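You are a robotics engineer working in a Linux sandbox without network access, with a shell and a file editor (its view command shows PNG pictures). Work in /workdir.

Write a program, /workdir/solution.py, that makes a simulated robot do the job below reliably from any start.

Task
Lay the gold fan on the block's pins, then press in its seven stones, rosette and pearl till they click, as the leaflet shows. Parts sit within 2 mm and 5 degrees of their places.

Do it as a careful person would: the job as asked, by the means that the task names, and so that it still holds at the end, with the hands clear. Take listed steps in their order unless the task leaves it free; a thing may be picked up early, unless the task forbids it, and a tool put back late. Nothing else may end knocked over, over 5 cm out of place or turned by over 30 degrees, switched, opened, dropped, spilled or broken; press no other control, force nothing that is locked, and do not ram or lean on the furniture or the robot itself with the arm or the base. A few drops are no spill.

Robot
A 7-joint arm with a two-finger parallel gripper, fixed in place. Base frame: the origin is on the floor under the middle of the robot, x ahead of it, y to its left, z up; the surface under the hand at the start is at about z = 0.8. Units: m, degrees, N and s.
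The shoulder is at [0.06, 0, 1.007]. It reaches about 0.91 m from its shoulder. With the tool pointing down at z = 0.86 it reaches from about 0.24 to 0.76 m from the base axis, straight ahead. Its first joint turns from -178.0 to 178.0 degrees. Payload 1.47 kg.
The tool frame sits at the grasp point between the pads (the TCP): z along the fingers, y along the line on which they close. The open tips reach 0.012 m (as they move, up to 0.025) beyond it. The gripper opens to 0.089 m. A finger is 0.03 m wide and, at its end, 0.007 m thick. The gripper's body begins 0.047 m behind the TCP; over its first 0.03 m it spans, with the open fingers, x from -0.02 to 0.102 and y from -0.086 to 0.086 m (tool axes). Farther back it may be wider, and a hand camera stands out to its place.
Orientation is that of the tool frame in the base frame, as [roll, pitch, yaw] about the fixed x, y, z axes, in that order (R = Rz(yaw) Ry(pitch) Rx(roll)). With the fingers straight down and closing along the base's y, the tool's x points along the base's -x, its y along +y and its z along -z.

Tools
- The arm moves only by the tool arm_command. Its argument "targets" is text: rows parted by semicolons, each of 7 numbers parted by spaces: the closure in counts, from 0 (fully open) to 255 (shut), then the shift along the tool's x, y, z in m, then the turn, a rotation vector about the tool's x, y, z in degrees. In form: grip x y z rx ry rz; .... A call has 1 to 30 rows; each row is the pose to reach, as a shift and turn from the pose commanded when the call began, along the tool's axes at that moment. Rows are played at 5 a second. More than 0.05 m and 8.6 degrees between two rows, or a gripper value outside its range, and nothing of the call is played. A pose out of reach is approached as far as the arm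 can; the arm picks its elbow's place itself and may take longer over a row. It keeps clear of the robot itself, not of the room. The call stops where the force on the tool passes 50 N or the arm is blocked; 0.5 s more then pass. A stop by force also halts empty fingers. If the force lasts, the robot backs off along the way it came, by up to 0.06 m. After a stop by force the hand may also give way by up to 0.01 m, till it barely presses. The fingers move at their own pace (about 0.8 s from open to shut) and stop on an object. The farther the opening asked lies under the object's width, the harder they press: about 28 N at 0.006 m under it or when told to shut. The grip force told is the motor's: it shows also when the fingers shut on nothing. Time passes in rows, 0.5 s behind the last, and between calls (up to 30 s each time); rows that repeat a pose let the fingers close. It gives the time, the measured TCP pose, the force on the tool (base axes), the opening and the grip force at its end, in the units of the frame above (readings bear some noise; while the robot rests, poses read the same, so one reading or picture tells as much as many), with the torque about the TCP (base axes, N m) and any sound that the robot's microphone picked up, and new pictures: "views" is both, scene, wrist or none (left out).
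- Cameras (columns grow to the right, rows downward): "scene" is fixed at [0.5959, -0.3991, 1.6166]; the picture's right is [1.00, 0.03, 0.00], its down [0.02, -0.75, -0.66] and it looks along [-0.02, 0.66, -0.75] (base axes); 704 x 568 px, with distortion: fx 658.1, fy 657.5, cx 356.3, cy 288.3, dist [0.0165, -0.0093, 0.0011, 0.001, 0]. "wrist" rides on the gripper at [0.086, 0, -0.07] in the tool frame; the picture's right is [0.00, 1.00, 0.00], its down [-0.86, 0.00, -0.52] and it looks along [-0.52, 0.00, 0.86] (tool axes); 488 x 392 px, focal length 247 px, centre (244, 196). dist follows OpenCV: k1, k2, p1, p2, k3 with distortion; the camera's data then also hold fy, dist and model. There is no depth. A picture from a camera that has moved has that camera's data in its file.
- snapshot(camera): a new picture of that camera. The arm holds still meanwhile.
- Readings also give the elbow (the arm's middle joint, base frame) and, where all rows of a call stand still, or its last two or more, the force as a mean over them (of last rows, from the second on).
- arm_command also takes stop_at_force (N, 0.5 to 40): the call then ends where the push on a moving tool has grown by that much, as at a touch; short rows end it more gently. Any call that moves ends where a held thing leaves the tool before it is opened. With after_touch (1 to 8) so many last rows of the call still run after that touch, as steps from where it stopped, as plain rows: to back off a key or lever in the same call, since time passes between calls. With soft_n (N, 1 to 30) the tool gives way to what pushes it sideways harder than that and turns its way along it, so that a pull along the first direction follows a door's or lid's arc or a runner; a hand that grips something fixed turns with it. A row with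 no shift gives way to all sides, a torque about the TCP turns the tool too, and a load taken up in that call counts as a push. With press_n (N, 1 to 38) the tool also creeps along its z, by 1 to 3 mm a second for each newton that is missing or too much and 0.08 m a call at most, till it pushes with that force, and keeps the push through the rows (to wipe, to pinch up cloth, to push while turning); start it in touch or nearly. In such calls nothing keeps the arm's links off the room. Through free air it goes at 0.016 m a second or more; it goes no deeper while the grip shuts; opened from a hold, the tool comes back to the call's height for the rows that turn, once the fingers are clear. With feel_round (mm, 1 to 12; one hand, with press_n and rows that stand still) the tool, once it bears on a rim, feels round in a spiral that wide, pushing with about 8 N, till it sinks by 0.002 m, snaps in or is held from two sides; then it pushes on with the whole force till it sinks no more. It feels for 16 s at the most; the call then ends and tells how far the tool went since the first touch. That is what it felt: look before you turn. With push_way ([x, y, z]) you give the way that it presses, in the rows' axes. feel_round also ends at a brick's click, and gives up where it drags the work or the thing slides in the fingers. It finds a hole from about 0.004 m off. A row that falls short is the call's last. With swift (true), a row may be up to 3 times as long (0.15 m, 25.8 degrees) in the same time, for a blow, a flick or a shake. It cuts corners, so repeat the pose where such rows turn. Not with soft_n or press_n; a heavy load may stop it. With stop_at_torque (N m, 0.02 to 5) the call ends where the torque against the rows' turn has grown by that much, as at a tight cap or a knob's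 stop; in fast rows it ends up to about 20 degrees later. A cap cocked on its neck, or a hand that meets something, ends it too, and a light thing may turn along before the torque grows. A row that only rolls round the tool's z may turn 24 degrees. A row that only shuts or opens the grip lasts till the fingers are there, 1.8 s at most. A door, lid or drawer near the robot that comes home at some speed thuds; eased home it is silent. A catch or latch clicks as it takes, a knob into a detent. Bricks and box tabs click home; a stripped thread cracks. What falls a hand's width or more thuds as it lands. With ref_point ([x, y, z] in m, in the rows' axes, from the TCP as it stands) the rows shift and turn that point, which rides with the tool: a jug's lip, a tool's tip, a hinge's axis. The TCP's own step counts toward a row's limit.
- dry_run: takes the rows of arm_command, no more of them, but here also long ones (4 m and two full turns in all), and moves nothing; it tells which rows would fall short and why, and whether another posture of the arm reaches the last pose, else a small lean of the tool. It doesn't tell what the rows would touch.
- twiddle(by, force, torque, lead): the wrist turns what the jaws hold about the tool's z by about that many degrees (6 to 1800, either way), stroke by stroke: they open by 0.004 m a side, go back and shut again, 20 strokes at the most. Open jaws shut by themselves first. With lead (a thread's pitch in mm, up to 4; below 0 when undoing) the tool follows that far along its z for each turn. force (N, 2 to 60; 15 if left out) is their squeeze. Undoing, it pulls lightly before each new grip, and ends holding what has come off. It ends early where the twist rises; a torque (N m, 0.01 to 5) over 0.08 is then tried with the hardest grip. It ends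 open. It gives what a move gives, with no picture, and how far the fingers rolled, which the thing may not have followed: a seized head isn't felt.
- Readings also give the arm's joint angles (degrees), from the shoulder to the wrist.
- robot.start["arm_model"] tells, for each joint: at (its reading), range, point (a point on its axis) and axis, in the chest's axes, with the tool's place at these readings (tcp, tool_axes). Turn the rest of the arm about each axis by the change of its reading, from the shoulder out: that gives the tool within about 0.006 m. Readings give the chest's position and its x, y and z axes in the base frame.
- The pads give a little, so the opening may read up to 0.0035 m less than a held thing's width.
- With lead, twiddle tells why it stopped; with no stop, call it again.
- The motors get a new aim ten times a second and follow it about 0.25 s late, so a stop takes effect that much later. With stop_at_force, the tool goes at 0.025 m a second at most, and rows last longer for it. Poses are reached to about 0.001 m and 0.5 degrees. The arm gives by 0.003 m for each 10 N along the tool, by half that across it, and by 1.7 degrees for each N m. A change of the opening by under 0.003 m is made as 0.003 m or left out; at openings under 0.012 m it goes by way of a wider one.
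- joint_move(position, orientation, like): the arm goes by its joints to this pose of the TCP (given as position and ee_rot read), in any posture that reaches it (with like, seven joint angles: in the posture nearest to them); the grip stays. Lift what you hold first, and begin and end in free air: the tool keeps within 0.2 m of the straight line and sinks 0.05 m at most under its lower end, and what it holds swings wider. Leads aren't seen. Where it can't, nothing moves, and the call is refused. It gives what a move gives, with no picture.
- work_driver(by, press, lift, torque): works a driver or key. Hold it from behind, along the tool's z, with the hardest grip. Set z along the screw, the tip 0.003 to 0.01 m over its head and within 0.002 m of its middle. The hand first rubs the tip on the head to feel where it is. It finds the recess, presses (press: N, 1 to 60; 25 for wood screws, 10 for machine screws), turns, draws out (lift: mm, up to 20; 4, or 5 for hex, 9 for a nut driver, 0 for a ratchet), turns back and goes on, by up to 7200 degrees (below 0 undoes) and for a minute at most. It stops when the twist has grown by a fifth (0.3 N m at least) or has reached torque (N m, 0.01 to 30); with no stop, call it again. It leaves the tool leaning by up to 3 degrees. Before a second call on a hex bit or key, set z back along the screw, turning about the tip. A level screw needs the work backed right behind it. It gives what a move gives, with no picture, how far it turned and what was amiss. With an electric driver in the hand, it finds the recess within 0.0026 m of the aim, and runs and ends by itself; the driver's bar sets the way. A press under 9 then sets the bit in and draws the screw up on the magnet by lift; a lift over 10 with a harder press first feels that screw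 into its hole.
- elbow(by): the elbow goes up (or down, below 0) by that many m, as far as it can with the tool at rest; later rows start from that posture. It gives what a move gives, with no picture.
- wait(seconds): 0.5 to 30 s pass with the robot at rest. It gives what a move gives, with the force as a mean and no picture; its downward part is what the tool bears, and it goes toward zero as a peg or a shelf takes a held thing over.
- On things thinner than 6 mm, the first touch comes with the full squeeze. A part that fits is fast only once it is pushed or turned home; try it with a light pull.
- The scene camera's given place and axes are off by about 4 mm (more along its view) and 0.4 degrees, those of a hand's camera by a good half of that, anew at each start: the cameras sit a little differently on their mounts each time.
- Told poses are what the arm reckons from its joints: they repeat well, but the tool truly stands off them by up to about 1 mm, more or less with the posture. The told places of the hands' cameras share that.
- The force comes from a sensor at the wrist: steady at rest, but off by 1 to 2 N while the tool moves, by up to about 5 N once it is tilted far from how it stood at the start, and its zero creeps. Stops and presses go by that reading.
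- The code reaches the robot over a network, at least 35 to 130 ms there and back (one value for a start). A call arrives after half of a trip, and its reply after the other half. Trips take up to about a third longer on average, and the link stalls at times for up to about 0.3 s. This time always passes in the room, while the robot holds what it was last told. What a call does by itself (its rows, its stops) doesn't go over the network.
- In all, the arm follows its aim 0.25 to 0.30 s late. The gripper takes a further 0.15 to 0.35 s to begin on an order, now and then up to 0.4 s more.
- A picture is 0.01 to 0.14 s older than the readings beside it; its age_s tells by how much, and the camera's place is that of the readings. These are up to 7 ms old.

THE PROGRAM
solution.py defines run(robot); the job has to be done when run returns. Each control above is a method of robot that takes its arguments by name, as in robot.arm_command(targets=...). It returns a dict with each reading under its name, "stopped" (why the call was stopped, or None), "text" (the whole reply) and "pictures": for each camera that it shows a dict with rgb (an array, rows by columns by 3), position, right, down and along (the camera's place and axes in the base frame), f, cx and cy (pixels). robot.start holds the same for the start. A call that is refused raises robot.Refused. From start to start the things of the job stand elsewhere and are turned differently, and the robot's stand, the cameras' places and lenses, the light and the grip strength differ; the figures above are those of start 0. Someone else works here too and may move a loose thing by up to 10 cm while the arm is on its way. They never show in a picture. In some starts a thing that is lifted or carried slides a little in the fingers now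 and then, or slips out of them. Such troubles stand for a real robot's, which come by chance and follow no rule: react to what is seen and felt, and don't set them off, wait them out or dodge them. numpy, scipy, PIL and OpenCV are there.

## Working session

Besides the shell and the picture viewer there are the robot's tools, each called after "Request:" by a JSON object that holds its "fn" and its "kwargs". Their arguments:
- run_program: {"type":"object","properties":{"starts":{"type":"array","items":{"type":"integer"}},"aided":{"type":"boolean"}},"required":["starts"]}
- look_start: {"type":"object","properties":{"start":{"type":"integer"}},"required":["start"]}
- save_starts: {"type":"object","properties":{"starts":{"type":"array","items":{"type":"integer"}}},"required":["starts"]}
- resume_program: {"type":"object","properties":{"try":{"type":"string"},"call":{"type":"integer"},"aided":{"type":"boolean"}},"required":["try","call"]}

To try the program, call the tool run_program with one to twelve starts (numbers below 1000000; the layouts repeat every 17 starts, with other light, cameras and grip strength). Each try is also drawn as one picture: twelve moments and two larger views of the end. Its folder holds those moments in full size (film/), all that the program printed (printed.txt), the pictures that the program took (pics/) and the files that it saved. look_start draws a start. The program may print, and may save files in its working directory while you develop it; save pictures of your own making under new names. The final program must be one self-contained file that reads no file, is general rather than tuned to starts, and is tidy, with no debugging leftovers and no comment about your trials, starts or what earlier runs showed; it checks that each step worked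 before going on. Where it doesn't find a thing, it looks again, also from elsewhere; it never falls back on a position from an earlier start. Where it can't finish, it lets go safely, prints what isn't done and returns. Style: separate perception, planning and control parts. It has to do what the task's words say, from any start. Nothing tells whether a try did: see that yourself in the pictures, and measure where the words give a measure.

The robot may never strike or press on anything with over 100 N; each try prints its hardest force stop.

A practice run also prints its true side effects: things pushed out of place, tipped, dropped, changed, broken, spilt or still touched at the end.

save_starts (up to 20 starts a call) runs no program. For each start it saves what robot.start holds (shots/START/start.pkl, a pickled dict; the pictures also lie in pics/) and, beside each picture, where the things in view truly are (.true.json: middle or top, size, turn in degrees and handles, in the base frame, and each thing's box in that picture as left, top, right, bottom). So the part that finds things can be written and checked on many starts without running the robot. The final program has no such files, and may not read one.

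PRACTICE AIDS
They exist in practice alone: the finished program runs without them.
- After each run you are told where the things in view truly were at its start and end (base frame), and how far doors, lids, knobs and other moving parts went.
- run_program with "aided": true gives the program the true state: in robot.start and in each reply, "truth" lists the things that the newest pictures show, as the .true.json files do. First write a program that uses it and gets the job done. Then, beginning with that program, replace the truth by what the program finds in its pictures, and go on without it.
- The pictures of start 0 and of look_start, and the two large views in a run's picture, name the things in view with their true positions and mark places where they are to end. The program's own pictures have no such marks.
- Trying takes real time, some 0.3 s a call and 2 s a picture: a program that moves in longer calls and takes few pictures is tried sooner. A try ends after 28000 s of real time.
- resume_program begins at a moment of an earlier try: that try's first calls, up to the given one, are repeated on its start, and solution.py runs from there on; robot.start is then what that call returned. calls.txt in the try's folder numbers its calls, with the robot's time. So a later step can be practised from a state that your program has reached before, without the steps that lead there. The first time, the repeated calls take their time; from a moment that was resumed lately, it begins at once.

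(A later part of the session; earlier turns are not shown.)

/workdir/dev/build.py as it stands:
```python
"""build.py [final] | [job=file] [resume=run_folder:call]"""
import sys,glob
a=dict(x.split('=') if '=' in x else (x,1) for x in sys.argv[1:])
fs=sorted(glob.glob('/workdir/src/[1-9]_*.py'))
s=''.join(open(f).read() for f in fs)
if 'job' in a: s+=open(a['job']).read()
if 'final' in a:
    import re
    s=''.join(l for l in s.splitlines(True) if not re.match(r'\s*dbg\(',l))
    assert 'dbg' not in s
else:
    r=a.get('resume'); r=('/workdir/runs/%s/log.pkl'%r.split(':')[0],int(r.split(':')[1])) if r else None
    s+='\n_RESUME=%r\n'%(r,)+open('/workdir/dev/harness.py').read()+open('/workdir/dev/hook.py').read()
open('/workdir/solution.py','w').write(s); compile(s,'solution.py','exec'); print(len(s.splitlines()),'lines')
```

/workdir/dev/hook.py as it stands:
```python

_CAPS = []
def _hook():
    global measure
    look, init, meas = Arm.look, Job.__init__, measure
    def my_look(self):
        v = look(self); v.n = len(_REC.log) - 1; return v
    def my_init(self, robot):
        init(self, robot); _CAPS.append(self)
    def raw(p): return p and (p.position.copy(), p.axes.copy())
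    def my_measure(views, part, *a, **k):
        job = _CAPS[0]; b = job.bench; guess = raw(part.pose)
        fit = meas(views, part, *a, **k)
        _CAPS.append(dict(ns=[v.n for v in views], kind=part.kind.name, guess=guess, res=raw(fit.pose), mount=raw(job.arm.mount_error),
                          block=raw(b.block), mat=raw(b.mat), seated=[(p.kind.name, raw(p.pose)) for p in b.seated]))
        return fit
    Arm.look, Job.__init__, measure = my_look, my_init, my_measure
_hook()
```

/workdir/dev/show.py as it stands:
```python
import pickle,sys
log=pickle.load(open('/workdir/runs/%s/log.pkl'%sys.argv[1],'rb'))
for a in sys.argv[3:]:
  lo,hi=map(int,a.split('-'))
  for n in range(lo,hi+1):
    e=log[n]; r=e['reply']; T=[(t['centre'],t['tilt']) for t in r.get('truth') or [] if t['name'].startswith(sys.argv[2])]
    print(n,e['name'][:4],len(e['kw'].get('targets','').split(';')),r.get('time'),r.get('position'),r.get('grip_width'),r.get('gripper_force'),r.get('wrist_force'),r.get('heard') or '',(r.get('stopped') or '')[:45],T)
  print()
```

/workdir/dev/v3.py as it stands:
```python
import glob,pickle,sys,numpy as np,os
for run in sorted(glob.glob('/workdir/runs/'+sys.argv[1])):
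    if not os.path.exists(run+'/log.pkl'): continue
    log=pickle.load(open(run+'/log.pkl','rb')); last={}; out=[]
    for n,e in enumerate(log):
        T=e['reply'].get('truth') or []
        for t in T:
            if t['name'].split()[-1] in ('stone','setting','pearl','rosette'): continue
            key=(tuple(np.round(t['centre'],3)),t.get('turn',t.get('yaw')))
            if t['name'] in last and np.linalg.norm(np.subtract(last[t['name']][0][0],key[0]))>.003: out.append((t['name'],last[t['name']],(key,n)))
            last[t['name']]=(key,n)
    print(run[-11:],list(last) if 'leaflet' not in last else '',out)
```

Request:
{"fn": "run_program", "kwargs": {"starts": [68,69,70,71,72,1001,2002,3003,4004,5005,6006,7007], "aided": true}}

```text
start 68: the program ran to its end; ended at 457 s after 241 calls; force stops 0; side effects: none; picture: runs/033_start68/film.png
truly, at the start (base frame, m): fan setting middle [0.453, 0.337, 0.807], turned 142.0 degrees; green stone middle [0.533, 0.274, 0.807], turned 145.0 degrees; blue stone middle [0.71, 0.008, 0.809], turned 30.0 degrees; purple stone middle [0.526, 0.164, 0.808], turned 24.0 degrees; red stone middle [0.547, 0.24, 0.808], turned 131.0 degrees; purple stone middle [0.668, 0.07, 0.811], turned 106.0 degrees; blue stone middle [0.702, 0.145, 0.81], turned 46.0 degrees; green stone middle [0.734, -0.03, 0.807], turned -108.0 degrees; rosette middle [0.727, 0.081, 0.809], turned 105.0 degrees; pearl middle [0.663, 0.16, 0.81], turned -28.0 degrees; mould table middle [0.067, 0.619, 0.907], turned -45.0 degrees
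truly, at the end (base frame, m): fan setting middle [0.544, 0.388, 0.827], turned -45.0 degrees; green stone middle [0.574, 0.347, 0.83], turned -177.0 degrees; blue stone middle [0.525, 0.423, 0.83], turned 21.0 degrees; purple stone middle [0.576, 0.389, 0.831], turned 129.0 degrees; red stone middle [0.564, 0.407, 0.831], turned 170.0 degrees; purple stone middle [0.546, 0.419, 0.831], turned -112.0 degrees; blue stone middle [0.579, 0.368, 0.83], turned 157.0 degrees; green stone middle [0.504, 0.417, 0.83], turned -80.0 degrees; rosette middle [0.527, 0.371, 0.834], turned -134.0 degrees; pearl middle [0.527, 0.371, 0.844], turned -61.0 degrees; leaflet middle [0.83, 0.229, 0.933], turned -45.0 degrees
truly, parts that move: left low cupboard door turns from 0 (shut) to 108 (open) degrees: 0 at the start, 0 to 0 on the way, 0 at the end; right low cupboard door turns from 0 (shut) to 108 (open) degrees: 0 at the start, 0 to 0 on the way, 0 at the end
Done: the fan lies on its pins and all nine parts are pressed home.

start 69: the program ran to its end; ended at 459 s after 240 calls; force stops 0; side effects: none; picture: runs/033_start69/film.png
truly, at the start (base frame, m): fan setting middle [0.431, 0.565, 0.807], turned -23.0 degrees; green stone middle [0.695, 0.033, 0.807], turned -55.0 degrees; blue stone middle [0.434, 0.338, 0.807], turned 33.0 degrees; purple stone middle [0.695, 0.22, 0.811], turned -36.0 degrees; red stone middle [0.746, 0.056, 0.808], turned -33.0 degrees; purple stone middle [0.681, 0.269, 0.808], turned 4.0 degrees; blue stone middle [0.527, 0.354, 0.807], turned 8.0 degrees; green stone middle [0.624, 0.294, 0.81], turned 49.0 degrees; rosette middle [0.81, 0.069, 0.806], turned -60.0 degrees; pearl middle [0.607,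 0.26, 0.81], turned 68.0 degrees; leaflet middle [0.83, 0.299, 0.933], turned -45.0 degrees
truly, at the end (base frame, m): fan setting middle [0.544, 0.459, 0.827], turned -45.0 degrees; green stone middle [0.504, 0.489, 0.83], turned -34.0 degrees; blue stone middle [0.525, 0.494, 0.83], turned -20.0 degrees; purple stone middle [0.546, 0.491, 0.831], turned -57.0 degrees; red stone middle [0.564, 0.479, 0.831], turned 70.0 degrees; purple stone middle [0.576, 0.461, 0.831], turned -137.0 degrees; blue stone middle [0.579, 0.44, 0.83], turned 53.0 degrees; green stone middle [0.574, 0.419, 0.83], turned 143.0 degrees; rosette middle [0.527, 0.442, 0.834], turned -15.0 degrees; pearl middle [0.527, 0.442, 0.844], turned 18.0 degrees; leaflet middle [0.83, 0.299, 0.933], turned -45.0 degrees; clamp nut middle [0.276, 0.749, 0.877], turned -45.0 degrees; pouring funnel middle [0.209, 0.706, 0.893], turned -45.0 degrees
truly, parts that move: left low cupboard door turns from 0 (shut) to 108 (open) degrees: 0 at the start, 0 to 0 on the way, 0 at the end; right low cupboard door turns from 0 (shut) to 108 (open) degrees: 0 at the start, 0 to 0 on the way, 0 at the end
Done: the fan lies on its pins and all nine parts are pressed home.

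start 70: the program ran to its end; ended at 477 s after 240 calls; force stops 0; side effects: none; picture: runs/033_start70/film.png
truly, at the start (base frame, m): fan setting middle [0.327, 0.51, 0.807], turned 89.0 degrees; green stone middle [0.535, 0.321, 0.81], turned -71.0 degrees; blue stone middle [0.555, 0.352, 0.81], turned 131.0 degrees; purple stone middle [0.683, 0.1, 0.808], turned -78.0 degrees; red stone middle [0.742, 0.094, 0.808], turned 73.0 degrees; purple stone middle [0.539, 0.181, 0.808], turned 141.0 degrees; blue stone middle [0.714, 0.135, 0.807], turned -43.0 degrees; green stone middle [0.444, 0.418, 0.807], turned 149.0 degrees; rosette middle [0.39, 0.369, 0.806], turned 140.0 degrees; pearl middle [0.509, 0.249, 0.807], turned 124.0 degrees
truly, at the end (base frame, m): fan setting middle [0.473, 0.53, 0.827], turned -45.0 degrees; green stone middle [0.432, 0.559, 0.83], turned -85.0 degrees; blue stone middle [0.508, 0.51, 0.83], turned 75.0 degrees; purple stone middle [0.474, 0.561, 0.831], turned 57.0 degrees; red stone middle [0.492, 0.549, 0.831], turned -175.0 degrees; purple stone middle [0.504, 0.531, 0.831], turned -114.0 degrees; blue stone middle [0.453, 0.565, 0.83], turned -64.0 degrees; green stone middle [0.502, 0.489, 0.83], turned 165.0 degrees; rosette middle [0.456, 0.513, 0.834], turned -133.0 degrees; pearl middle [0.456, 0.513, 0.844], turned -142.0 degrees; leaflet middle [0.746, 0.37, 0.933], turned -47.0 degrees; clamp nut middle [0.205, 0.82, 0.877], turned -45.0 degrees; pouring funnel middle [0.138, 0.777, 0.893], turned -45.0 degrees
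truly, parts that move: left low cupboard door turns from 0 (shut) to 108 (open) degrees: 0 at the start, 0 to 0 on the way, 0 at the end; right low cupboard door turns from 0 (shut) to 108 (open) degrees: 0 at the start, 0 to 0 on the way, 0 at the end
Trouble: the fan is not where it was.
Trouble: there is no room for the hand.
Done: the fan lies on its pins and all nine parts are pressed home.

start 71: the program ran to its end; ended at 392 s after 208 calls; force stops 0; side effects: none; picture: runs/033_start71/film.png
truly, at the start (base frame, m): fan setting middle [0.347, 0.493, 0.807], turned 100.0 degrees; green stone middle [0.45, 0.301, 0.807], turned -149.0 degrees; blue stone middle [0.779, 0.104, 0.807], turned 2.0 degrees; purple stone middle [0.577, 0.268, 0.811], turned 162.0 degrees; red stone middle [0.669, 0.219, 0.811], turned 32.0 degrees; purple stone middle [0.515, 0.367, 0.808], turned 5.0 degrees; blue stone middle [0.485, 0.393, 0.807], turned 127.0 degrees; green stone middle [0.404, 0.397, 0.807], turned -50.0 degrees; rosette middle [0.561, 0.321, 0.809], turned -84.0 degrees; pearl middle [0.542, 0.193, 0.807], turned 116.0 degrees
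truly, at the end (base frame, m): fan setting middle [0.509, 0.495, 0.827], turned -45.0 degrees; green stone middle [0.468, 0.524, 0.83], turned -166.0 degrees; blue stone middle [0.489, 0.53, 0.83], turned 155.0 degrees; purple stone middle [0.51, 0.526, 0.831], turned -81.0 degrees; red stone middle [0.528, 0.514, 0.831], turned 148.0 degrees; purple stone middle [0.54, 0.496, 0.831], turned 38.0 degrees; blue stone middle [0.543, 0.475, 0.83], turned 33.0 degrees; green stone middle [0.538, 0.454, 0.83], turned -19.0 degrees; rosette middle [0.492, 0.478, 0.834], turned -15.0 degrees; pearl middle [0.492, 0.478, 0.844], turned -164.0 degrees; leaflet middle [0.787, 0.339, 0.933], turned -46.0 degrees
truly, parts that move: left low cupboard door turns from 0 (shut) to 108 (open) degrees: 0 at the start, 0 to 0 on the way, 0 at the end; right low cupboard door turns from 0 (shut) to 108 (open) degrees: 0 at the start, 0 to 0 on the way, 0 at the end
Done: the fan lies on its pins and all nine parts are pressed home.

start 72: the program ran to its end; ended at 435 s after 229 calls; force stops 0; side effects: none; picture: runs/033_start72/film.png
truly, at the start (base frame, m): fan setting middle [0.354, 0.511, 0.807], turned -51.0 degrees; green stone middle [0.588, 0.361, 0.807], turned -162.0 degrees; blue stone middle [0.493, 0.422, 0.807], turned 131.0 degrees; purple stone middle [0.528, 0.392, 0.811], turned -87.0 degrees; red stone middle [0.414, 0.351, 0.808], turned -105.0 degrees; purple stone middle [0.576, 0.288, 0.811], turned 138.0 degrees; blue stone middle [0.317, 0.411, 0.807], turned 125.0 degrees; green stone middle [0.5, 0.224, 0.807], turned 129.0 degrees; rosette middle [0.554, 0.184, 0.806], turned 93.0 degrees; pearl middle [0.724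, 0.219, 0.807], turned 163.0 degrees
truly, at the end (base frame, m): fan setting middle [0.473, 0.53, 0.827], turned -45.0 degrees; green stone middle [0.502, 0.489, 0.83], turned -4.0 degrees; blue stone middle [0.508, 0.51, 0.83], turned 147.0 degrees; purple stone middle [0.505, 0.532, 0.831], turned -54.0 degrees; red stone middle [0.493, 0.55, 0.831], turned -24.0 degrees; purple stone middle [0.475, 0.562, 0.831], turned 74.0 degrees; blue stone middle [0.453, 0.565, 0.83], turned 57.0 degrees; green stone middle [0.433, 0.559, 0.83], turned 123.0 degrees; rosette middle [0.456, 0.513, 0.834], turned 46.0 degrees; pearl middle [0.456, 0.513, 0.844], turned -33.0 degrees; leaflet middle [0.759, 0.37, 0.933], turned -45.0 degrees
truly, parts that move: left low cupboard door turns from 0 (shut) to 108 (open) degrees: 0 at the start, 0 to 0 on the way, 0 at the end; right low cupboard door turns from 0 (shut) to 108 (open) degrees: 0 at the start, 0 to 0 on the way, 0 at the end
Done: the fan lies on its pins and all nine parts are pressed home.

start 1001: the program ran to its end; ended at 460 s after 226 calls; force stops 0; side effects: none; picture: runs/033_start1001/film.png
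truly, at the start (base frame, m): fan setting middle [0.282, 0.428, 0.807], turned 126.0 degrees; green stone middle [0.59, 0.097, 0.807], turned 119.0 degrees; blue stone middle [0.365, 0.218, 0.807], turned 75.0 degrees; purple stone middle [0.638, 0.124, 0.808], turned -73.0 degrees; red stone middle [0.42, 0.323, 0.811], turned 58.0 degrees; purple stone middle [0.621, 0.179, 0.808], turned 2.0 degrees; blue stone middle [0.421, 0.174, 0.807], turned -34.0 degrees; green stone middle [0.509, 0.277, 0.81], turned -133.0 degrees; rosette middle [0.353, 0.338, 0.806], turned 57.0 degrees; pearl middle [0.469, 0.268, 0.81], turned 172.0 degrees; leaflet middle [0.639, 0.351, 0.933], turned -46.0 degrees
truly, at the end (base frame, m): fan setting middle [0.367, 0.495, 0.827], turned -45.0 degrees; green stone middle [0.327, 0.524, 0.83], turned 127.0 degrees; blue stone middle [0.402, 0.475, 0.83], turned 1.0 degrees; purple stone middle [0.369, 0.526, 0.831], turned 72.0 degrees; red stone middle [0.387, 0.514, 0.831], turned 175.0 degrees; purple stone middle [0.399, 0.496, 0.831], turned 173.0 degrees; blue stone middle [0.347, 0.529, 0.83], turned -67.0 degrees; green stone middle [0.397, 0.454, 0.83], turned -59.0 degrees; rosette middle [0.35, 0.477, 0.834], turned 137.0 degrees; pearl middle [0.35, 0.477, 0.844], turned -70.0 degrees; leaflet middle [0.639, 0.351, 0.933], turned -46.0 degrees
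truly, parts that move: left low cupboard door turns from 0 (shut) to 108 (open) degrees: 0 at the start, 0 to 0 on the way, 0 at the end; right low cupboard door turns from 0 (shut) to 108 (open) degrees: 0 at the start, 0 to 0 on the way, 0 at the end
Done: the fan lies on its pins and all nine parts are pressed home.

start 2002: the program ran to its end; ended at 466 s after 227 calls; force stops 0; side effects: none; picture: runs/033_start2002/film.png
truly, at the start (base frame, m): fan setting middle [0.341, 0.481, 0.807], turned 173.0 degrees; green stone middle [0.519, 0.316, 0.81], turned -95.0 degrees; blue stone middle [0.408, 0.302, 0.807], turned 157.0 degrees; purple stone middle [0.553, 0.286, 0.811], turned -14.0 degrees; red stone middle [0.698, 0.139, 0.808], turned -112.0 degrees; purple stone middle [0.632, 0.139, 0.808], turned 156.0 degrees; blue stone middle [0.657, 0.223, 0.807], turned 49.0 degrees; green stone middle [0.452, 0.367, 0.81], turned -113.0 degrees; rosette middle [0.522, 0.209, 0.806], turned -121.0 degrees; pearl middle [0.404, 0.361, 0.808], turned 176.0 degrees
truly, at the end (base frame, m): fan setting middle [0.438, 0.565, 0.827], turned -45.0 degrees; green stone middle [0.397, 0.594, 0.83], turned -105.0 degrees; blue stone middle [0.472, 0.545, 0.83], turned 64.0 degrees; purple stone middle [0.469, 0.566, 0.831], turned 78.0 degrees; red stone middle [0.457, 0.585, 0.831], turned -13.0 degrees; purple stone middle [0.439, 0.596, 0.831], turned -63.0 degrees; blue stone middle [0.418, 0.6, 0.83], turned 39.0 degrees; green stone middle [0.467, 0.524, 0.83], turned -99.0 degrees; rosette middle [0.42, 0.548, 0.834], turned -15.0 degrees; pearl middle [0.42, 0.548, 0.844], turned -95.0 degrees; leaflet middle [0.709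, 0.407, 0.933], turned -46.0 degrees
truly, parts that move: left low cupboard door turns from 0 (shut) to 108 (open) degrees: 0 at the start, 0 to 0 on the way, 0 at the end; right low cupboard door turns from 0 (shut) to 108 (open) degrees: 0 at the start, 0 to 0 on the way, 0 at the end
Done: the fan lies on its pins and all nine parts are pressed home.

start 3003: the program ran to its end; ended at 401 s after 213 calls; force stops 0; side effects: none; picture: runs/033_start3003/film.png
truly, at the start (base frame, m): fan setting middle [0.301, 0.459, 0.807], turned -75.0 degrees; green stone middle [0.572, 0.217, 0.81], turned 77.0 degrees; blue stone middle [0.677, 0.134, 0.807], turned 109.0 degrees; purple stone middle [0.569, 0.086, 0.808], turned -4.0 degrees; red stone middle [0.538, 0.25, 0.811], turned 99.0 degrees; purple stone middle [0.458, 0.284, 0.811], turned 98.0 degrees; blue stone middle [0.623, 0.092, 0.807], turned -52.0 degrees; green stone middle [0.414, 0.358, 0.807], turned 157.0 degrees; rosette middle [0.528, 0.146, 0.806], turned 14.0 degrees; pearl middle [0.507, 0.274, 0.81], turned -16.0 degrees; leaflet middle [0.724, 0.335, 0.933], turned -45.0 degrees
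truly, at the end (base frame, m): fan setting middle [0.438, 0.495, 0.827], turned -45.0 degrees; green stone middle [0.397, 0.524, 0.83], turned 70.0 degrees; blue stone middle [0.473, 0.475, 0.83], turned 179.0 degrees; purple stone middle [0.44, 0.526, 0.831], turned -49.0 degrees; red stone middle [0.458, 0.515, 0.831], turned -129.0 degrees; purple stone middle [0.469, 0.496, 0.831], turned -159.0 degrees; blue stone middle [0.418, 0.53, 0.83], turned 107.0 degrees; green stone middle [0.467, 0.454, 0.83], turned 176.0 degrees; rosette middle [0.421, 0.478, 0.834], turned -45.0 degrees; pearl middle [0.421, 0.478, 0.844], turned 77.0 degrees; leaflet middle [0.724, 0.335, 0.933], turned -45.0 degrees; clamp nut middle [0.17, 0.785, 0.877], turned -45.0 degrees; pouring funnel middle [0.103, 0.742, 0.893], turned -45.0 degrees
truly, parts that move: left low cupboard door turns from 0 (shut) to 108 (open) degrees: 0 at the start, 0 to 0 on the way, 0 at the end; right low cupboard door turns from 0 (shut) to 108 (open) degrees: 0 at the start, 0 to 0 on the way, 0 at the end
Done: the fan lies on its pins and all nine parts are pressed home.

start 4004: the program ran to its end; ended at 503 s after 271 calls; force stops 0; side effects: none; picture: runs/033_start4004/film.png
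truly, at the start (base frame, m): fan setting middle [0.328, 0.338, 0.807], turned -47.0 degrees; green stone middle [0.624, 0.062, 0.807], turned 25.0 degrees; blue stone middle [0.353, 0.521, 0.807], turned -99.0 degrees; purple stone middle [0.592, 0.116, 0.811], turned -35.0 degrees; red stone middle [0.283, 0.275, 0.807], turned -20.0 degrees; purple stone middle [0.55, 0.175, 0.811], turned -58.0 degrees; blue stone middle [0.662, 0.03, 0.807], turned -62.0 degrees; green stone middle [0.432, 0.34, 0.807], turned 36.0 degrees; rosette middle [0.534, 0.248, 0.809], turned -39.0 degrees; pearl middle [0.643, 0.17, 0.807], turned 71.0 degrees; leaflet middle [0.724, 0.264, 0.933], turned -45.0 degrees
truly, at the end (base frame, m): fan setting middle [0.438, 0.424, 0.827], turned -45.0 degrees; green stone middle [0.397, 0.453, 0.83], turned 44.0 degrees; blue stone middle [0.418, 0.459, 0.83], turned -174.0 degrees; purple stone middle [0.439, 0.455, 0.831], turned -80.0 degrees; red stone middle [0.457, 0.444, 0.831], turned 43.0 degrees; purple stone middle [0.469, 0.425, 0.831], turned 48.0 degrees; blue stone middle [0.472, 0.404, 0.83], turned 19.0 degrees; green stone middle [0.467, 0.383, 0.83], turned 50.0 degrees; rosette middle [0.42, 0.407, 0.834], turned 166.0 degrees; pearl middle [0.42, 0.407, 0.844], turned -64.0 degrees; leaflet middle [0.724, 0.264, 0.933], turned -45.0 degrees; clamp nut middle [0.17, 0.714, 0.877], turned -45.0 degrees; pouring funnel middle [0.103, 0.671, 0.893], turned -45.0 degrees
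truly, parts that move: left low cupboard door turns from 0 (shut) to 108 (open) degrees: 0 at the start, 0 to 0 on the way, 0 at the end; right low cupboard door turns from 0 (shut) to 108 (open) degrees: 0 at the start, 0 to 0 on the way, 0 at the end
Trouble: the arm stopped in row 2: the held thing left the tool.
Done: the fan lies on its pins and all nine parts are pressed home.

start 5005: the program ran to its end; ended at 388 s after 217 calls; force stops 0; side effects: none; picture: runs/033_start5005/film.png
truly, at the start (base frame, m): fan setting middle [0.258, 0.365, 0.807], turned -147.0 degrees; green stone middle [0.44, 0.208, 0.807], turned 78.0 degrees; blue stone middle [0.398, 0.195, 0.807], turned 101.0 degrees; purple stone middle [0.704, 0.027, 0.808], turned -46.0 degrees; red stone middle [0.62, 0.036, 0.811], turned -42.0 degrees; purple stone middle [0.393, 0.296, 0.808], turned 141.0 degrees; blue stone middle [0.528, 0.054, 0.81], turned -113.0 degrees; green stone middle [0.398, 0.254, 0.807], turned -69.0 degrees; rosette middle [0.475, 0.16, 0.809], turned -81.0 degrees; pearl middle [0.559, 0.125, 0.81], turned 177.0 degrees; pouring funnel middle [0.103, 0.6, 0.893], turned -45.0 degrees; clamp nut middle [0.17, 0.643, 0.877], turned -45.0 degrees
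truly, at the end (base frame, m): fan setting middle [0.438, 0.352, 0.827], turned -45.0 degrees; green stone middle [0.398, 0.382, 0.83], turned 68.0 degrees; blue stone middle [0.473, 0.333, 0.83], turned 154.0 degrees; purple stone middle [0.44, 0.384, 0.831], turned -138.0 degrees; red stone middle [0.458, 0.372, 0.831], turned 64.0 degrees; purple stone middle [0.47, 0.354, 0.831], turned -144.0 degrees; blue stone middle [0.419, 0.387, 0.83], turned -127.0 degrees; green stone middle [0.468, 0.312, 0.83], turned -36.0 degrees; rosette middle [0.421, 0.335, 0.834], turned 14.0 degrees; pearl middle [0.421, 0.335, 0.844], turned 169.0 degrees; leaflet middle [0.724, 0.193, 0.933], turned -45.0 degrees
truly, parts that move: left low cupboard door turns from 0 (shut) to 108 (open) degrees: 0 at the start, 0 to 0 on the way, 0 at the end; right low cupboard door turns from 0 (shut) to 108 (open) degrees: 0 at the start, 0 to 0 on the way, 0 at the end
Trouble: the fan is not where it was.
Done: the fan lies on its pins and all nine parts are pressed home.

start 6006: the program ran to its end; ended at 502 s after 279 calls; force stops 0; side effects: none; picture: runs/033_start6006/film.png
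truly, at the start (base frame, m): fan setting middle [0.338, 0.485, 0.807], turned 104.0 degrees; green stone middle [0.583, 0.253, 0.81], turned -117.0 degrees; blue stone middle [0.737, 0.117, 0.81], turned 52.0 degrees; purple stone middle [0.483, 0.41, 0.808], turned 59.0 degrees; red stone middle [0.578, 0.179, 0.808], turned -175.0 degrees; purple stone middle [0.812, 0.103, 0.808], turned -93.0 degrees; blue stone middle [0.447, 0.316, 0.807], turned -40.0 degrees; green stone middle [0.756, 0.027, 0.807], turned 150.0 degrees; rosette middle [0.635, 0.228, 0.809], turned -35.0 degrees; pearl middle [0.75, 0.203, 0.807], turned -165.0 degrees
truly, at the end (base frame, m): fan setting middle [0.545, 0.459, 0.827], turned -45.0 degrees; green stone middle [0.574, 0.419, 0.83], turned -69.0 degrees; blue stone middle [0.525, 0.494, 0.83], turned 33.0 degrees; purple stone middle [0.576, 0.461, 0.831], turned 138.0 degrees; red stone middle [0.564, 0.479, 0.831], turned -82.0 degrees; purple stone middle [0.546, 0.491, 0.831], turned -137.0 degrees; blue stone middle [0.579, 0.439, 0.83], turned 19.0 degrees; green stone middle [0.504, 0.488, 0.83], turned 171.0 degrees; rosette middle [0.527, 0.442, 0.834], turned 46.0 degrees; pearl middle [0.527, 0.442, 0.844], turned -143.0 degrees; leaflet middle [0.83, 0.299, 0.933], turned -45.0 degrees; clamp nut middle [0.276, 0.749, 0.877], turned -45.0 degrees; pouring funnel middle [0.209, 0.706, 0.893], turned -45.0 degrees
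truly, parts that move: left low cupboard door turns from 0 (shut) to 108 (open) degrees: 0 at the start, 0 to 0 on the way, 0 at the end; right low cupboard door turns from 0 (shut) to 108 (open) degrees: 0 at the start, 0 to 0 on the way, 0 at the end
Trouble: the fan is not where it was.
Trouble: the arm stopped in row 1: the held thing left the tool.
Done: the fan lies on its pins and all nine parts are pressed home.

start 7007: the program ran to its end; ended at 403 s after 216 calls; force stops 0; side effects: none; picture: runs/033_start7007/film.png
truly, at the start (base frame, m): fan setting middle [0.347, 0.493, 0.807], turned 100.0 degrees; green stone middle [0.45, 0.301, 0.807], turned -149.0 degrees; blue stone middle [0.779, 0.104, 0.807], turned 2.0 degrees; purple stone middle [0.577, 0.268, 0.811], turned 162.0 degrees; red stone middle [0.669, 0.219, 0.811], turned 32.0 degrees; purple stone middle [0.515, 0.367, 0.808], turned 5.0 degrees; blue stone middle [0.485, 0.393, 0.807], turned 127.0 degrees; green stone middle [0.404, 0.397, 0.807], turned -50.0 degrees; rosette middle [0.561, 0.321, 0.809], turned -84.0 degrees; pearl middle [0.542, 0.193, 0.807], turned 116.0 degrees; mould table middle [0.032, 0.725, 0.907], turned -45.0 degrees; pouring funnel middle [0.173, 0.742, 0.893], turned -45.0 degrees
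truly, at the end (base frame, m): fan setting middle [0.508, 0.494, 0.827], turned -45.0 degrees; green stone middle [0.467, 0.523, 0.83], turned -168.0 degrees; blue stone middle [0.488, 0.529, 0.83], turned 140.0 degrees; purple stone middle [0.51, 0.525, 0.831], turned -79.0 degrees; red stone middle [0.528, 0.513, 0.831], turned 59.0 degrees; purple stone middle [0.54, 0.495, 0.831], turned 38.0 degrees; blue stone middle [0.543, 0.474, 0.83], turned 25.0 degrees; green stone middle [0.537, 0.453, 0.83], turned -27.0 degrees; rosette middle [0.491, 0.477, 0.834], turned 16.0 degrees; pearl middle [0.491, 0.477, 0.844], turned -151.0 degrees; leaflet middle [0.787, 0.339, 0.933], turned -46.0 degrees; clamp nut middle [0.241, 0.785, 0.877], turned -45.0 degrees; pouring funnel middle [0.173, 0.742, 0.893], turned -45.0 degrees
truly, parts that move: left low cupboard door turns from 0 (shut) to 108 (open) degrees: 0 at the start, 0 to 0 on the way, 0 at the end; right low cupboard door turns from 0 (shut) to 108 (open) degrees: 0 at the start, 0 to 0 on the way, 0 at the end
Trouble: the red stone is not where it was.
Done: the fan lies on its pins and all nine parts are pressed home.
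```

```bash
cd /workdir && python3 dev/v3.py '033_*' | tr '\n' ' '; echo; head -24 runs/033_start70/dbg.txt | cut -c1-170; for s in 4004 6006; do echo; grep -B3 -A12 "left the tool" runs/033_start$s/dbg.txt | cut -c1-130; done
```

```text
3_start1001  [] 3_start2002  [] 3_start3003  [] 3_start4004  [] 3_start5005  [] 3_start6006  [] 033_start68  [] 033_start69  [] 033_start70  [] 3_start7007  [] 033_start71  [] 033_start72  [] 
[7] leaflet fit 0.94 390
[13] mount [-1.03  0.3  -0.92] 0.11 [0.99, 0.97, 1.0] [350.37 510.11 800.    89.21   0.06]
[13] leaflet fit 0.94 391
[15] block [489.8  547.74 820.   134.95   0.  ] 0.91 442
[15] leaflet [302.94  11.73 -20.  ] mat [251.09 -77.93 -17.  ] [('fan', 1.0), ('blu', 0.9), ('gre', 1.3), ('gre', 0.7), ('pea', 2.0), ('ros', 1.2), ('pur', 1.4), ('pur', 
[18] fan 1 [350.35 509.99 800.    89.22   0.17] 0.99 257 level 800.0
[20] trouble the fan is not where it was
[30] fan 1 [320.23 567.69 800.    86.79   0.29] 0.99 252 level 800.0
[32] fan 2 [320.22 567.49 800.    86.8    0.07] 0.95 452 level 800.0
[32] grasp [320.23 567.48 830.6   86.8  180.  ] 28.0 True [ 0.   0.  22.3]
[40] held [-1.11  0.   30.92] -> [-0.43 -0.1  30.39] 0.33 1.0 209
[42] fan high 0.51
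[45] fan off [-0.01  0.25  0.74  0.03  0.24] 0.96 197
[48] red stone 1 [741.22  94.56 800.     0.     0.  ] 1.0 83 level 800.0
[50] red stone 2 [741.24  94.45 800.     0.     0.  ] 0.88 135 level 800.0
[50] grasp [741.24  94.45 830.08   6.   180.  ] 31.0 True [ 0.    0.   22.28]
[60] held [ 0.41  0.   31.11] -> [ 0.41 -0.15 30.94] 0.3 0.67 29
[60] fan [-0.38 -0.11  0.16] -0.09 0.95 106
[62] high 0.06 [-0.1, -0.4, 1.1]
[63] pressed [ 0.61 -0.82  0.06] 1 [0.1, -0.7, 1.1] stopped in row 15: the force o
[68] purple stone 1 [538.59 182.01 800.     0.     0.  ] 0.93 70 level 800.0
[70] purple stone 2 [538.59 182.01 800.     0.     0.  ] 0.95 133 level 800.0
[70] grasp [533.84 180.47 830.1   18.   180.  ] 29.0 True [ 5.  -0.  22.3]
[79] held [ 5.58 -0.   29.2 ] -> [ 5.58 -0.09 29.36] 0.14 0.75 27

[19] fan 1 [310.49 321.42 800.   -46.99   0.17] 0.99 289 level 800.0
[21] fan 2 [310.53 321.62 800.   -47.06   0.35] 0.91 473 level 800.0
[21] grasp [310.57 321.59 830.6  132.94 180.  ] 28.0 True [ 0.   0.  22.3]
[26] trouble the arm stopped in row 2: the held thing left the tool
[33] fan 1 [308.86 319.81 800.   -46.98   0.28] 0.99 274 level 800.0
[36] fan 2 [308.93 319.69 800.   -46.96   0.23] 0.99 496 level 800.0
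[36] grasp [308.92 319.72 830.6  -26.96 180.  ] 28.0 False [ 0.   0.  22.3]
[41] spot [310.14 324.46 830.71 -26.8  180.  ] -79.17 0.02 0.11
[44] joints [-43.6, -17.1, 96.2, 139.2, 26.2, 41.7, 59.7]
[50] fan 1 [310.99 325.06 800.   -46.15   0.38] 0.99 292 level 800.0
[52] fan 2 [310.9  325.06 800.   -46.19   0.25] 0.98 516 level 800.0
[52] grasp [310.86 325.06 830.6  133.81 180.  ] 28.0 True [ 0.   0.  22.3]
[60] held [ 0.54 -0.   30.91] -> [ 0.8   0.07 30.29] 0.41 0.96 215
[62] fan high 0.61
[65] fan off [ 0.36  0.47  0.8  -0.03  0.16] 0.98 215
[68] red stone 1 [282.63 274.96 800.     0.     0.  ] 0.75 66 level 800.0

[28] fan 1 [427.26 433.15 800.   107.9    0.24] 0.99 252 level 800.0
[30] fan 2 [427.33 433.07 800.   107.84   0.03] 0.98 481 level 800.0
[30] grasp [427.33 433.07 830.6  107.84 180.  ] 28.0 True [ 0.   0.  22.3]
[36] trouble the arm stopped in row 1: the held thing left the tool
[43] fan 1 [428.7  433.44 800.   107.92   0.12] 0.99 262 level 800.0
[45] fan 2 [428.56 433.6  800.   107.95   0.17] 0.95 472 level 800.0
[45] grasp [428.59 433.61 830.6  107.95 180.  ] 28.0 True [ 0.   0.  22.3]
[54] held [ 0.19  0.   29.48] -> [ 0.32 -0.08 29.24] 0.4 0.98 212
[56] fan high 0.26
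[59] fan off [ 0.03  0.68  0.53 -0.08  0.06] 0.97 209
[62] red stone 1 [577.97 178.45 800.     0.     0.  ] 0.9 77 level 800.0
[64] red stone 2 [578.05 178.69 800.     0.     0.  ] 0.9 142 level 800.0
[64] grasp [578.05 178.69 830.08  18.   180.  ] 31.0 True [ 0.    0.   22.28]
[73] held [ 0.39  0.   29.85] -> [ 0.38 -0.08 29.42] 0.22 0.83 35
[73] fan [-0.13  0.04  0.1 ] -0.13 0.92 102
[75] high 0.78 [-0.1, -0.3, 0.6]
```

```bash
cd /workdir && grep -B5 -A9 "no room" runs/033_start70/dbg.txt | cut -c1-150; python3 dev/show.py 033_start4004 fan 24-27 | cut -c1-220;  python3 dev/show.py 033_start6006 fan 34-37 | cut -c1-220
```

```text
[197] high 0.4 [-0.2, -0.2, 0.7]
[203] push 24 0.19 -1.21 1 [-0.3, -1.3, 1.7]
[207] pearl 1 [507.98 250.07 800.     0.     0.  ] 0.83 53 level 800.0
[209] pearl 2 [508.08 250.05 800.     0.     0.  ] 0.77 90 level 800.0
[209] grasp [511.06 251.77 829.29  30.   176.  ] 26.0 True [-5.    0.   22.29]
[214] trouble there is no room for the hand
[215] spot [531.92 277.63 831.52  30.   176.  ] -0.47 0.11 0.15
[218] joints [18.7, 22.1, 12.5, 113.5, -7.2, 40.7, 5.5]
[223] pearl 1 [528.63 276.96 803.     0.     0.  ] 0.81 51 level 803.0
[225] pearl 2 [528.62 276.95 803.     0.     0.  ] 0.78 92 level 803.0
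[225] grasp [528.62 276.95 831.99  30.   180.  ] 26.0 True [ 0.    0.   22.29]
[234] held [ 0.05 -0.   28.58] -> [-0.1  -0.04 28.5 ] 0.3 0.5 14
[234] fan [ 0.16 -0.76  0.09] 0.31 0.89 81
[236] high 0.3 [0.0, -0.5, 0.8]
[237] pressed [ 0.52 -0.84  0.3 ] 1 [-0.4, -0.9, 0.8] stopped in row 13: the force o
24 arm_ 2 45.7 [0.3101, 0.3215, 0.8308] 0.0159 27.7 [-0.2, 0.0, 0.3]   [([0.328, 0.337, 0.807], 0)]
25 snap 1 None None None None None   [([0.328, 0.337, 0.807], 0)]
26 arm_ 2 47.4 [0.3103, 0.3215, 0.8426] 0.0 20.4 [0.1, -0.1, -0.2]  stopped in row 2: the held thing left the too [([0.327, 0.336, 0.807], 0)]
27 arm_ 2 48.9 [0.3102, 0.3215, 0.8425] 0.0059 0.0 [0.0, 0.0, -0.1]   [([0.327, 0.336, 0.807], 0)]

34 snap 1 None None None None None   [([0.404, 0.426, 0.807], 0)]
35 arm_ 2 64.3 [0.4277, 0.4336, 0.8432] 0.0084 2.1 [0.2, 0.1, -0.2]   [([0.405, 0.426, 0.807], 0)]
36 arm_ 13 64.9 [0.4275, 0.4335, 0.8425] 0.0 20.1 [0.1, 0.3, 0.0]  stopped in row 1: the held thing left the too [([0.405, 0.426, 0.807], 0)]
37 arm_ 2 66.3 [0.4274, 0.4335, 0.8425] 0.0059 0.0 [0.0, 0.2, 0.2]   [([0.405, 0.426, 0.807], 0)]
```

```bash
cd /workdir && python3 dev/build.py final && md5sum solution.py dev/final_v5.py && grep -n -i -E "trial|test|debug|dbg|truth|open\(|pickle|earlier|practice|start [0-9]|TODO" solution.py; grep -n "print(" solution.py; grep -n "#" solution.py | grep -v "=====" | cut -c1-150 | sed 's/^\([0-9]*\):.*# /\1: /' | head -50
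```

```text
1794 lines
e0bf041800f3496c668b7ff272abcec0  solution.py
e0bf041800f3496c668b7ff272abcec0  dev/final_v5.py
434:        def misfit(trial):
435:            pose = guess.varied(trial * scale)
1773:                print(f"Trouble: {trouble}.")
1792:        print("Not done: " + ", ".join(name for name, _ in steps) + ".")
1794:        print("Done: the fan lies on its pins and all nine parts are pressed home.")
18: Shapes
107: of its coloured portion, in the log-chroma plane
108: the range that counts as that colour
109: convex pieces of the coloured portion
110: points that bound the whole part
111: where the fingers hold it
113: of the point on its axis that the pads are to cover
114: its shape repeats after this turn; 0 if it is round
127: The fan's sockets, from end to end: centre and radius in mm in the fan's frame.
173: The block's origin is on its top, where the middle of the fan's post comes.
179: a part rests this far over its place until it is pressed home
182: The leaflet's origin is the middle of its foot; it leans back along its y.
186: Round the block, which is screwed to the bench: where the hand has room, the bench's top,
187: and where parts may be put down well away from its edges.
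192: The leaflet's steps after the first: each part, and its foot's place in the fan's frame.
198: The hand, in the tool's frame.
223: gripper
224: camera
225: connector box
226: wrist
230: Perception
344: --- Fitting a known shape to its edges --------------------------------------
361: the share of the visible outline that lies on an edge
362: and how many points that is
363: the support in each view that the shape is not hidden from
364: a smooth form of the support, for comparing poses
490: --- Finding things ------------------------------------------------------------
658: a gold ring on a white body
708: --- What is known about the workplace -----------------------------------------
714: grows with each sighting, falls when it is missed
715: of the camera that gave its pose
802: A part that has slid down the pads looks as if it had moved towards the camera's side.
822: x along the bench, y away from the robot
944: Planning
948: of the camera from straight outwards; past it the elbow swings round
949: here the camera sees the fan best, and the hand can lean far without the wrist flipping
950: from the shoulder to the middle of the wrist
1015: these are fast, so the hand may pass closer over them
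1043: the fingertips may touch the sockets' rims
1073: on the way in
1074: it can take the part straight to its place
1079: of the fingertips beyond the grip point
1080: just clears the loose parts
1081: from the leaflet, once the hand is under way
1127: pads that face the plate keep it from drooping
1129: a pad on either side of it is best
1132: a pad on two petals
1360: Control
1458: a Part whose pose is in the tool's frame
1459: the opening when it was gripped
```

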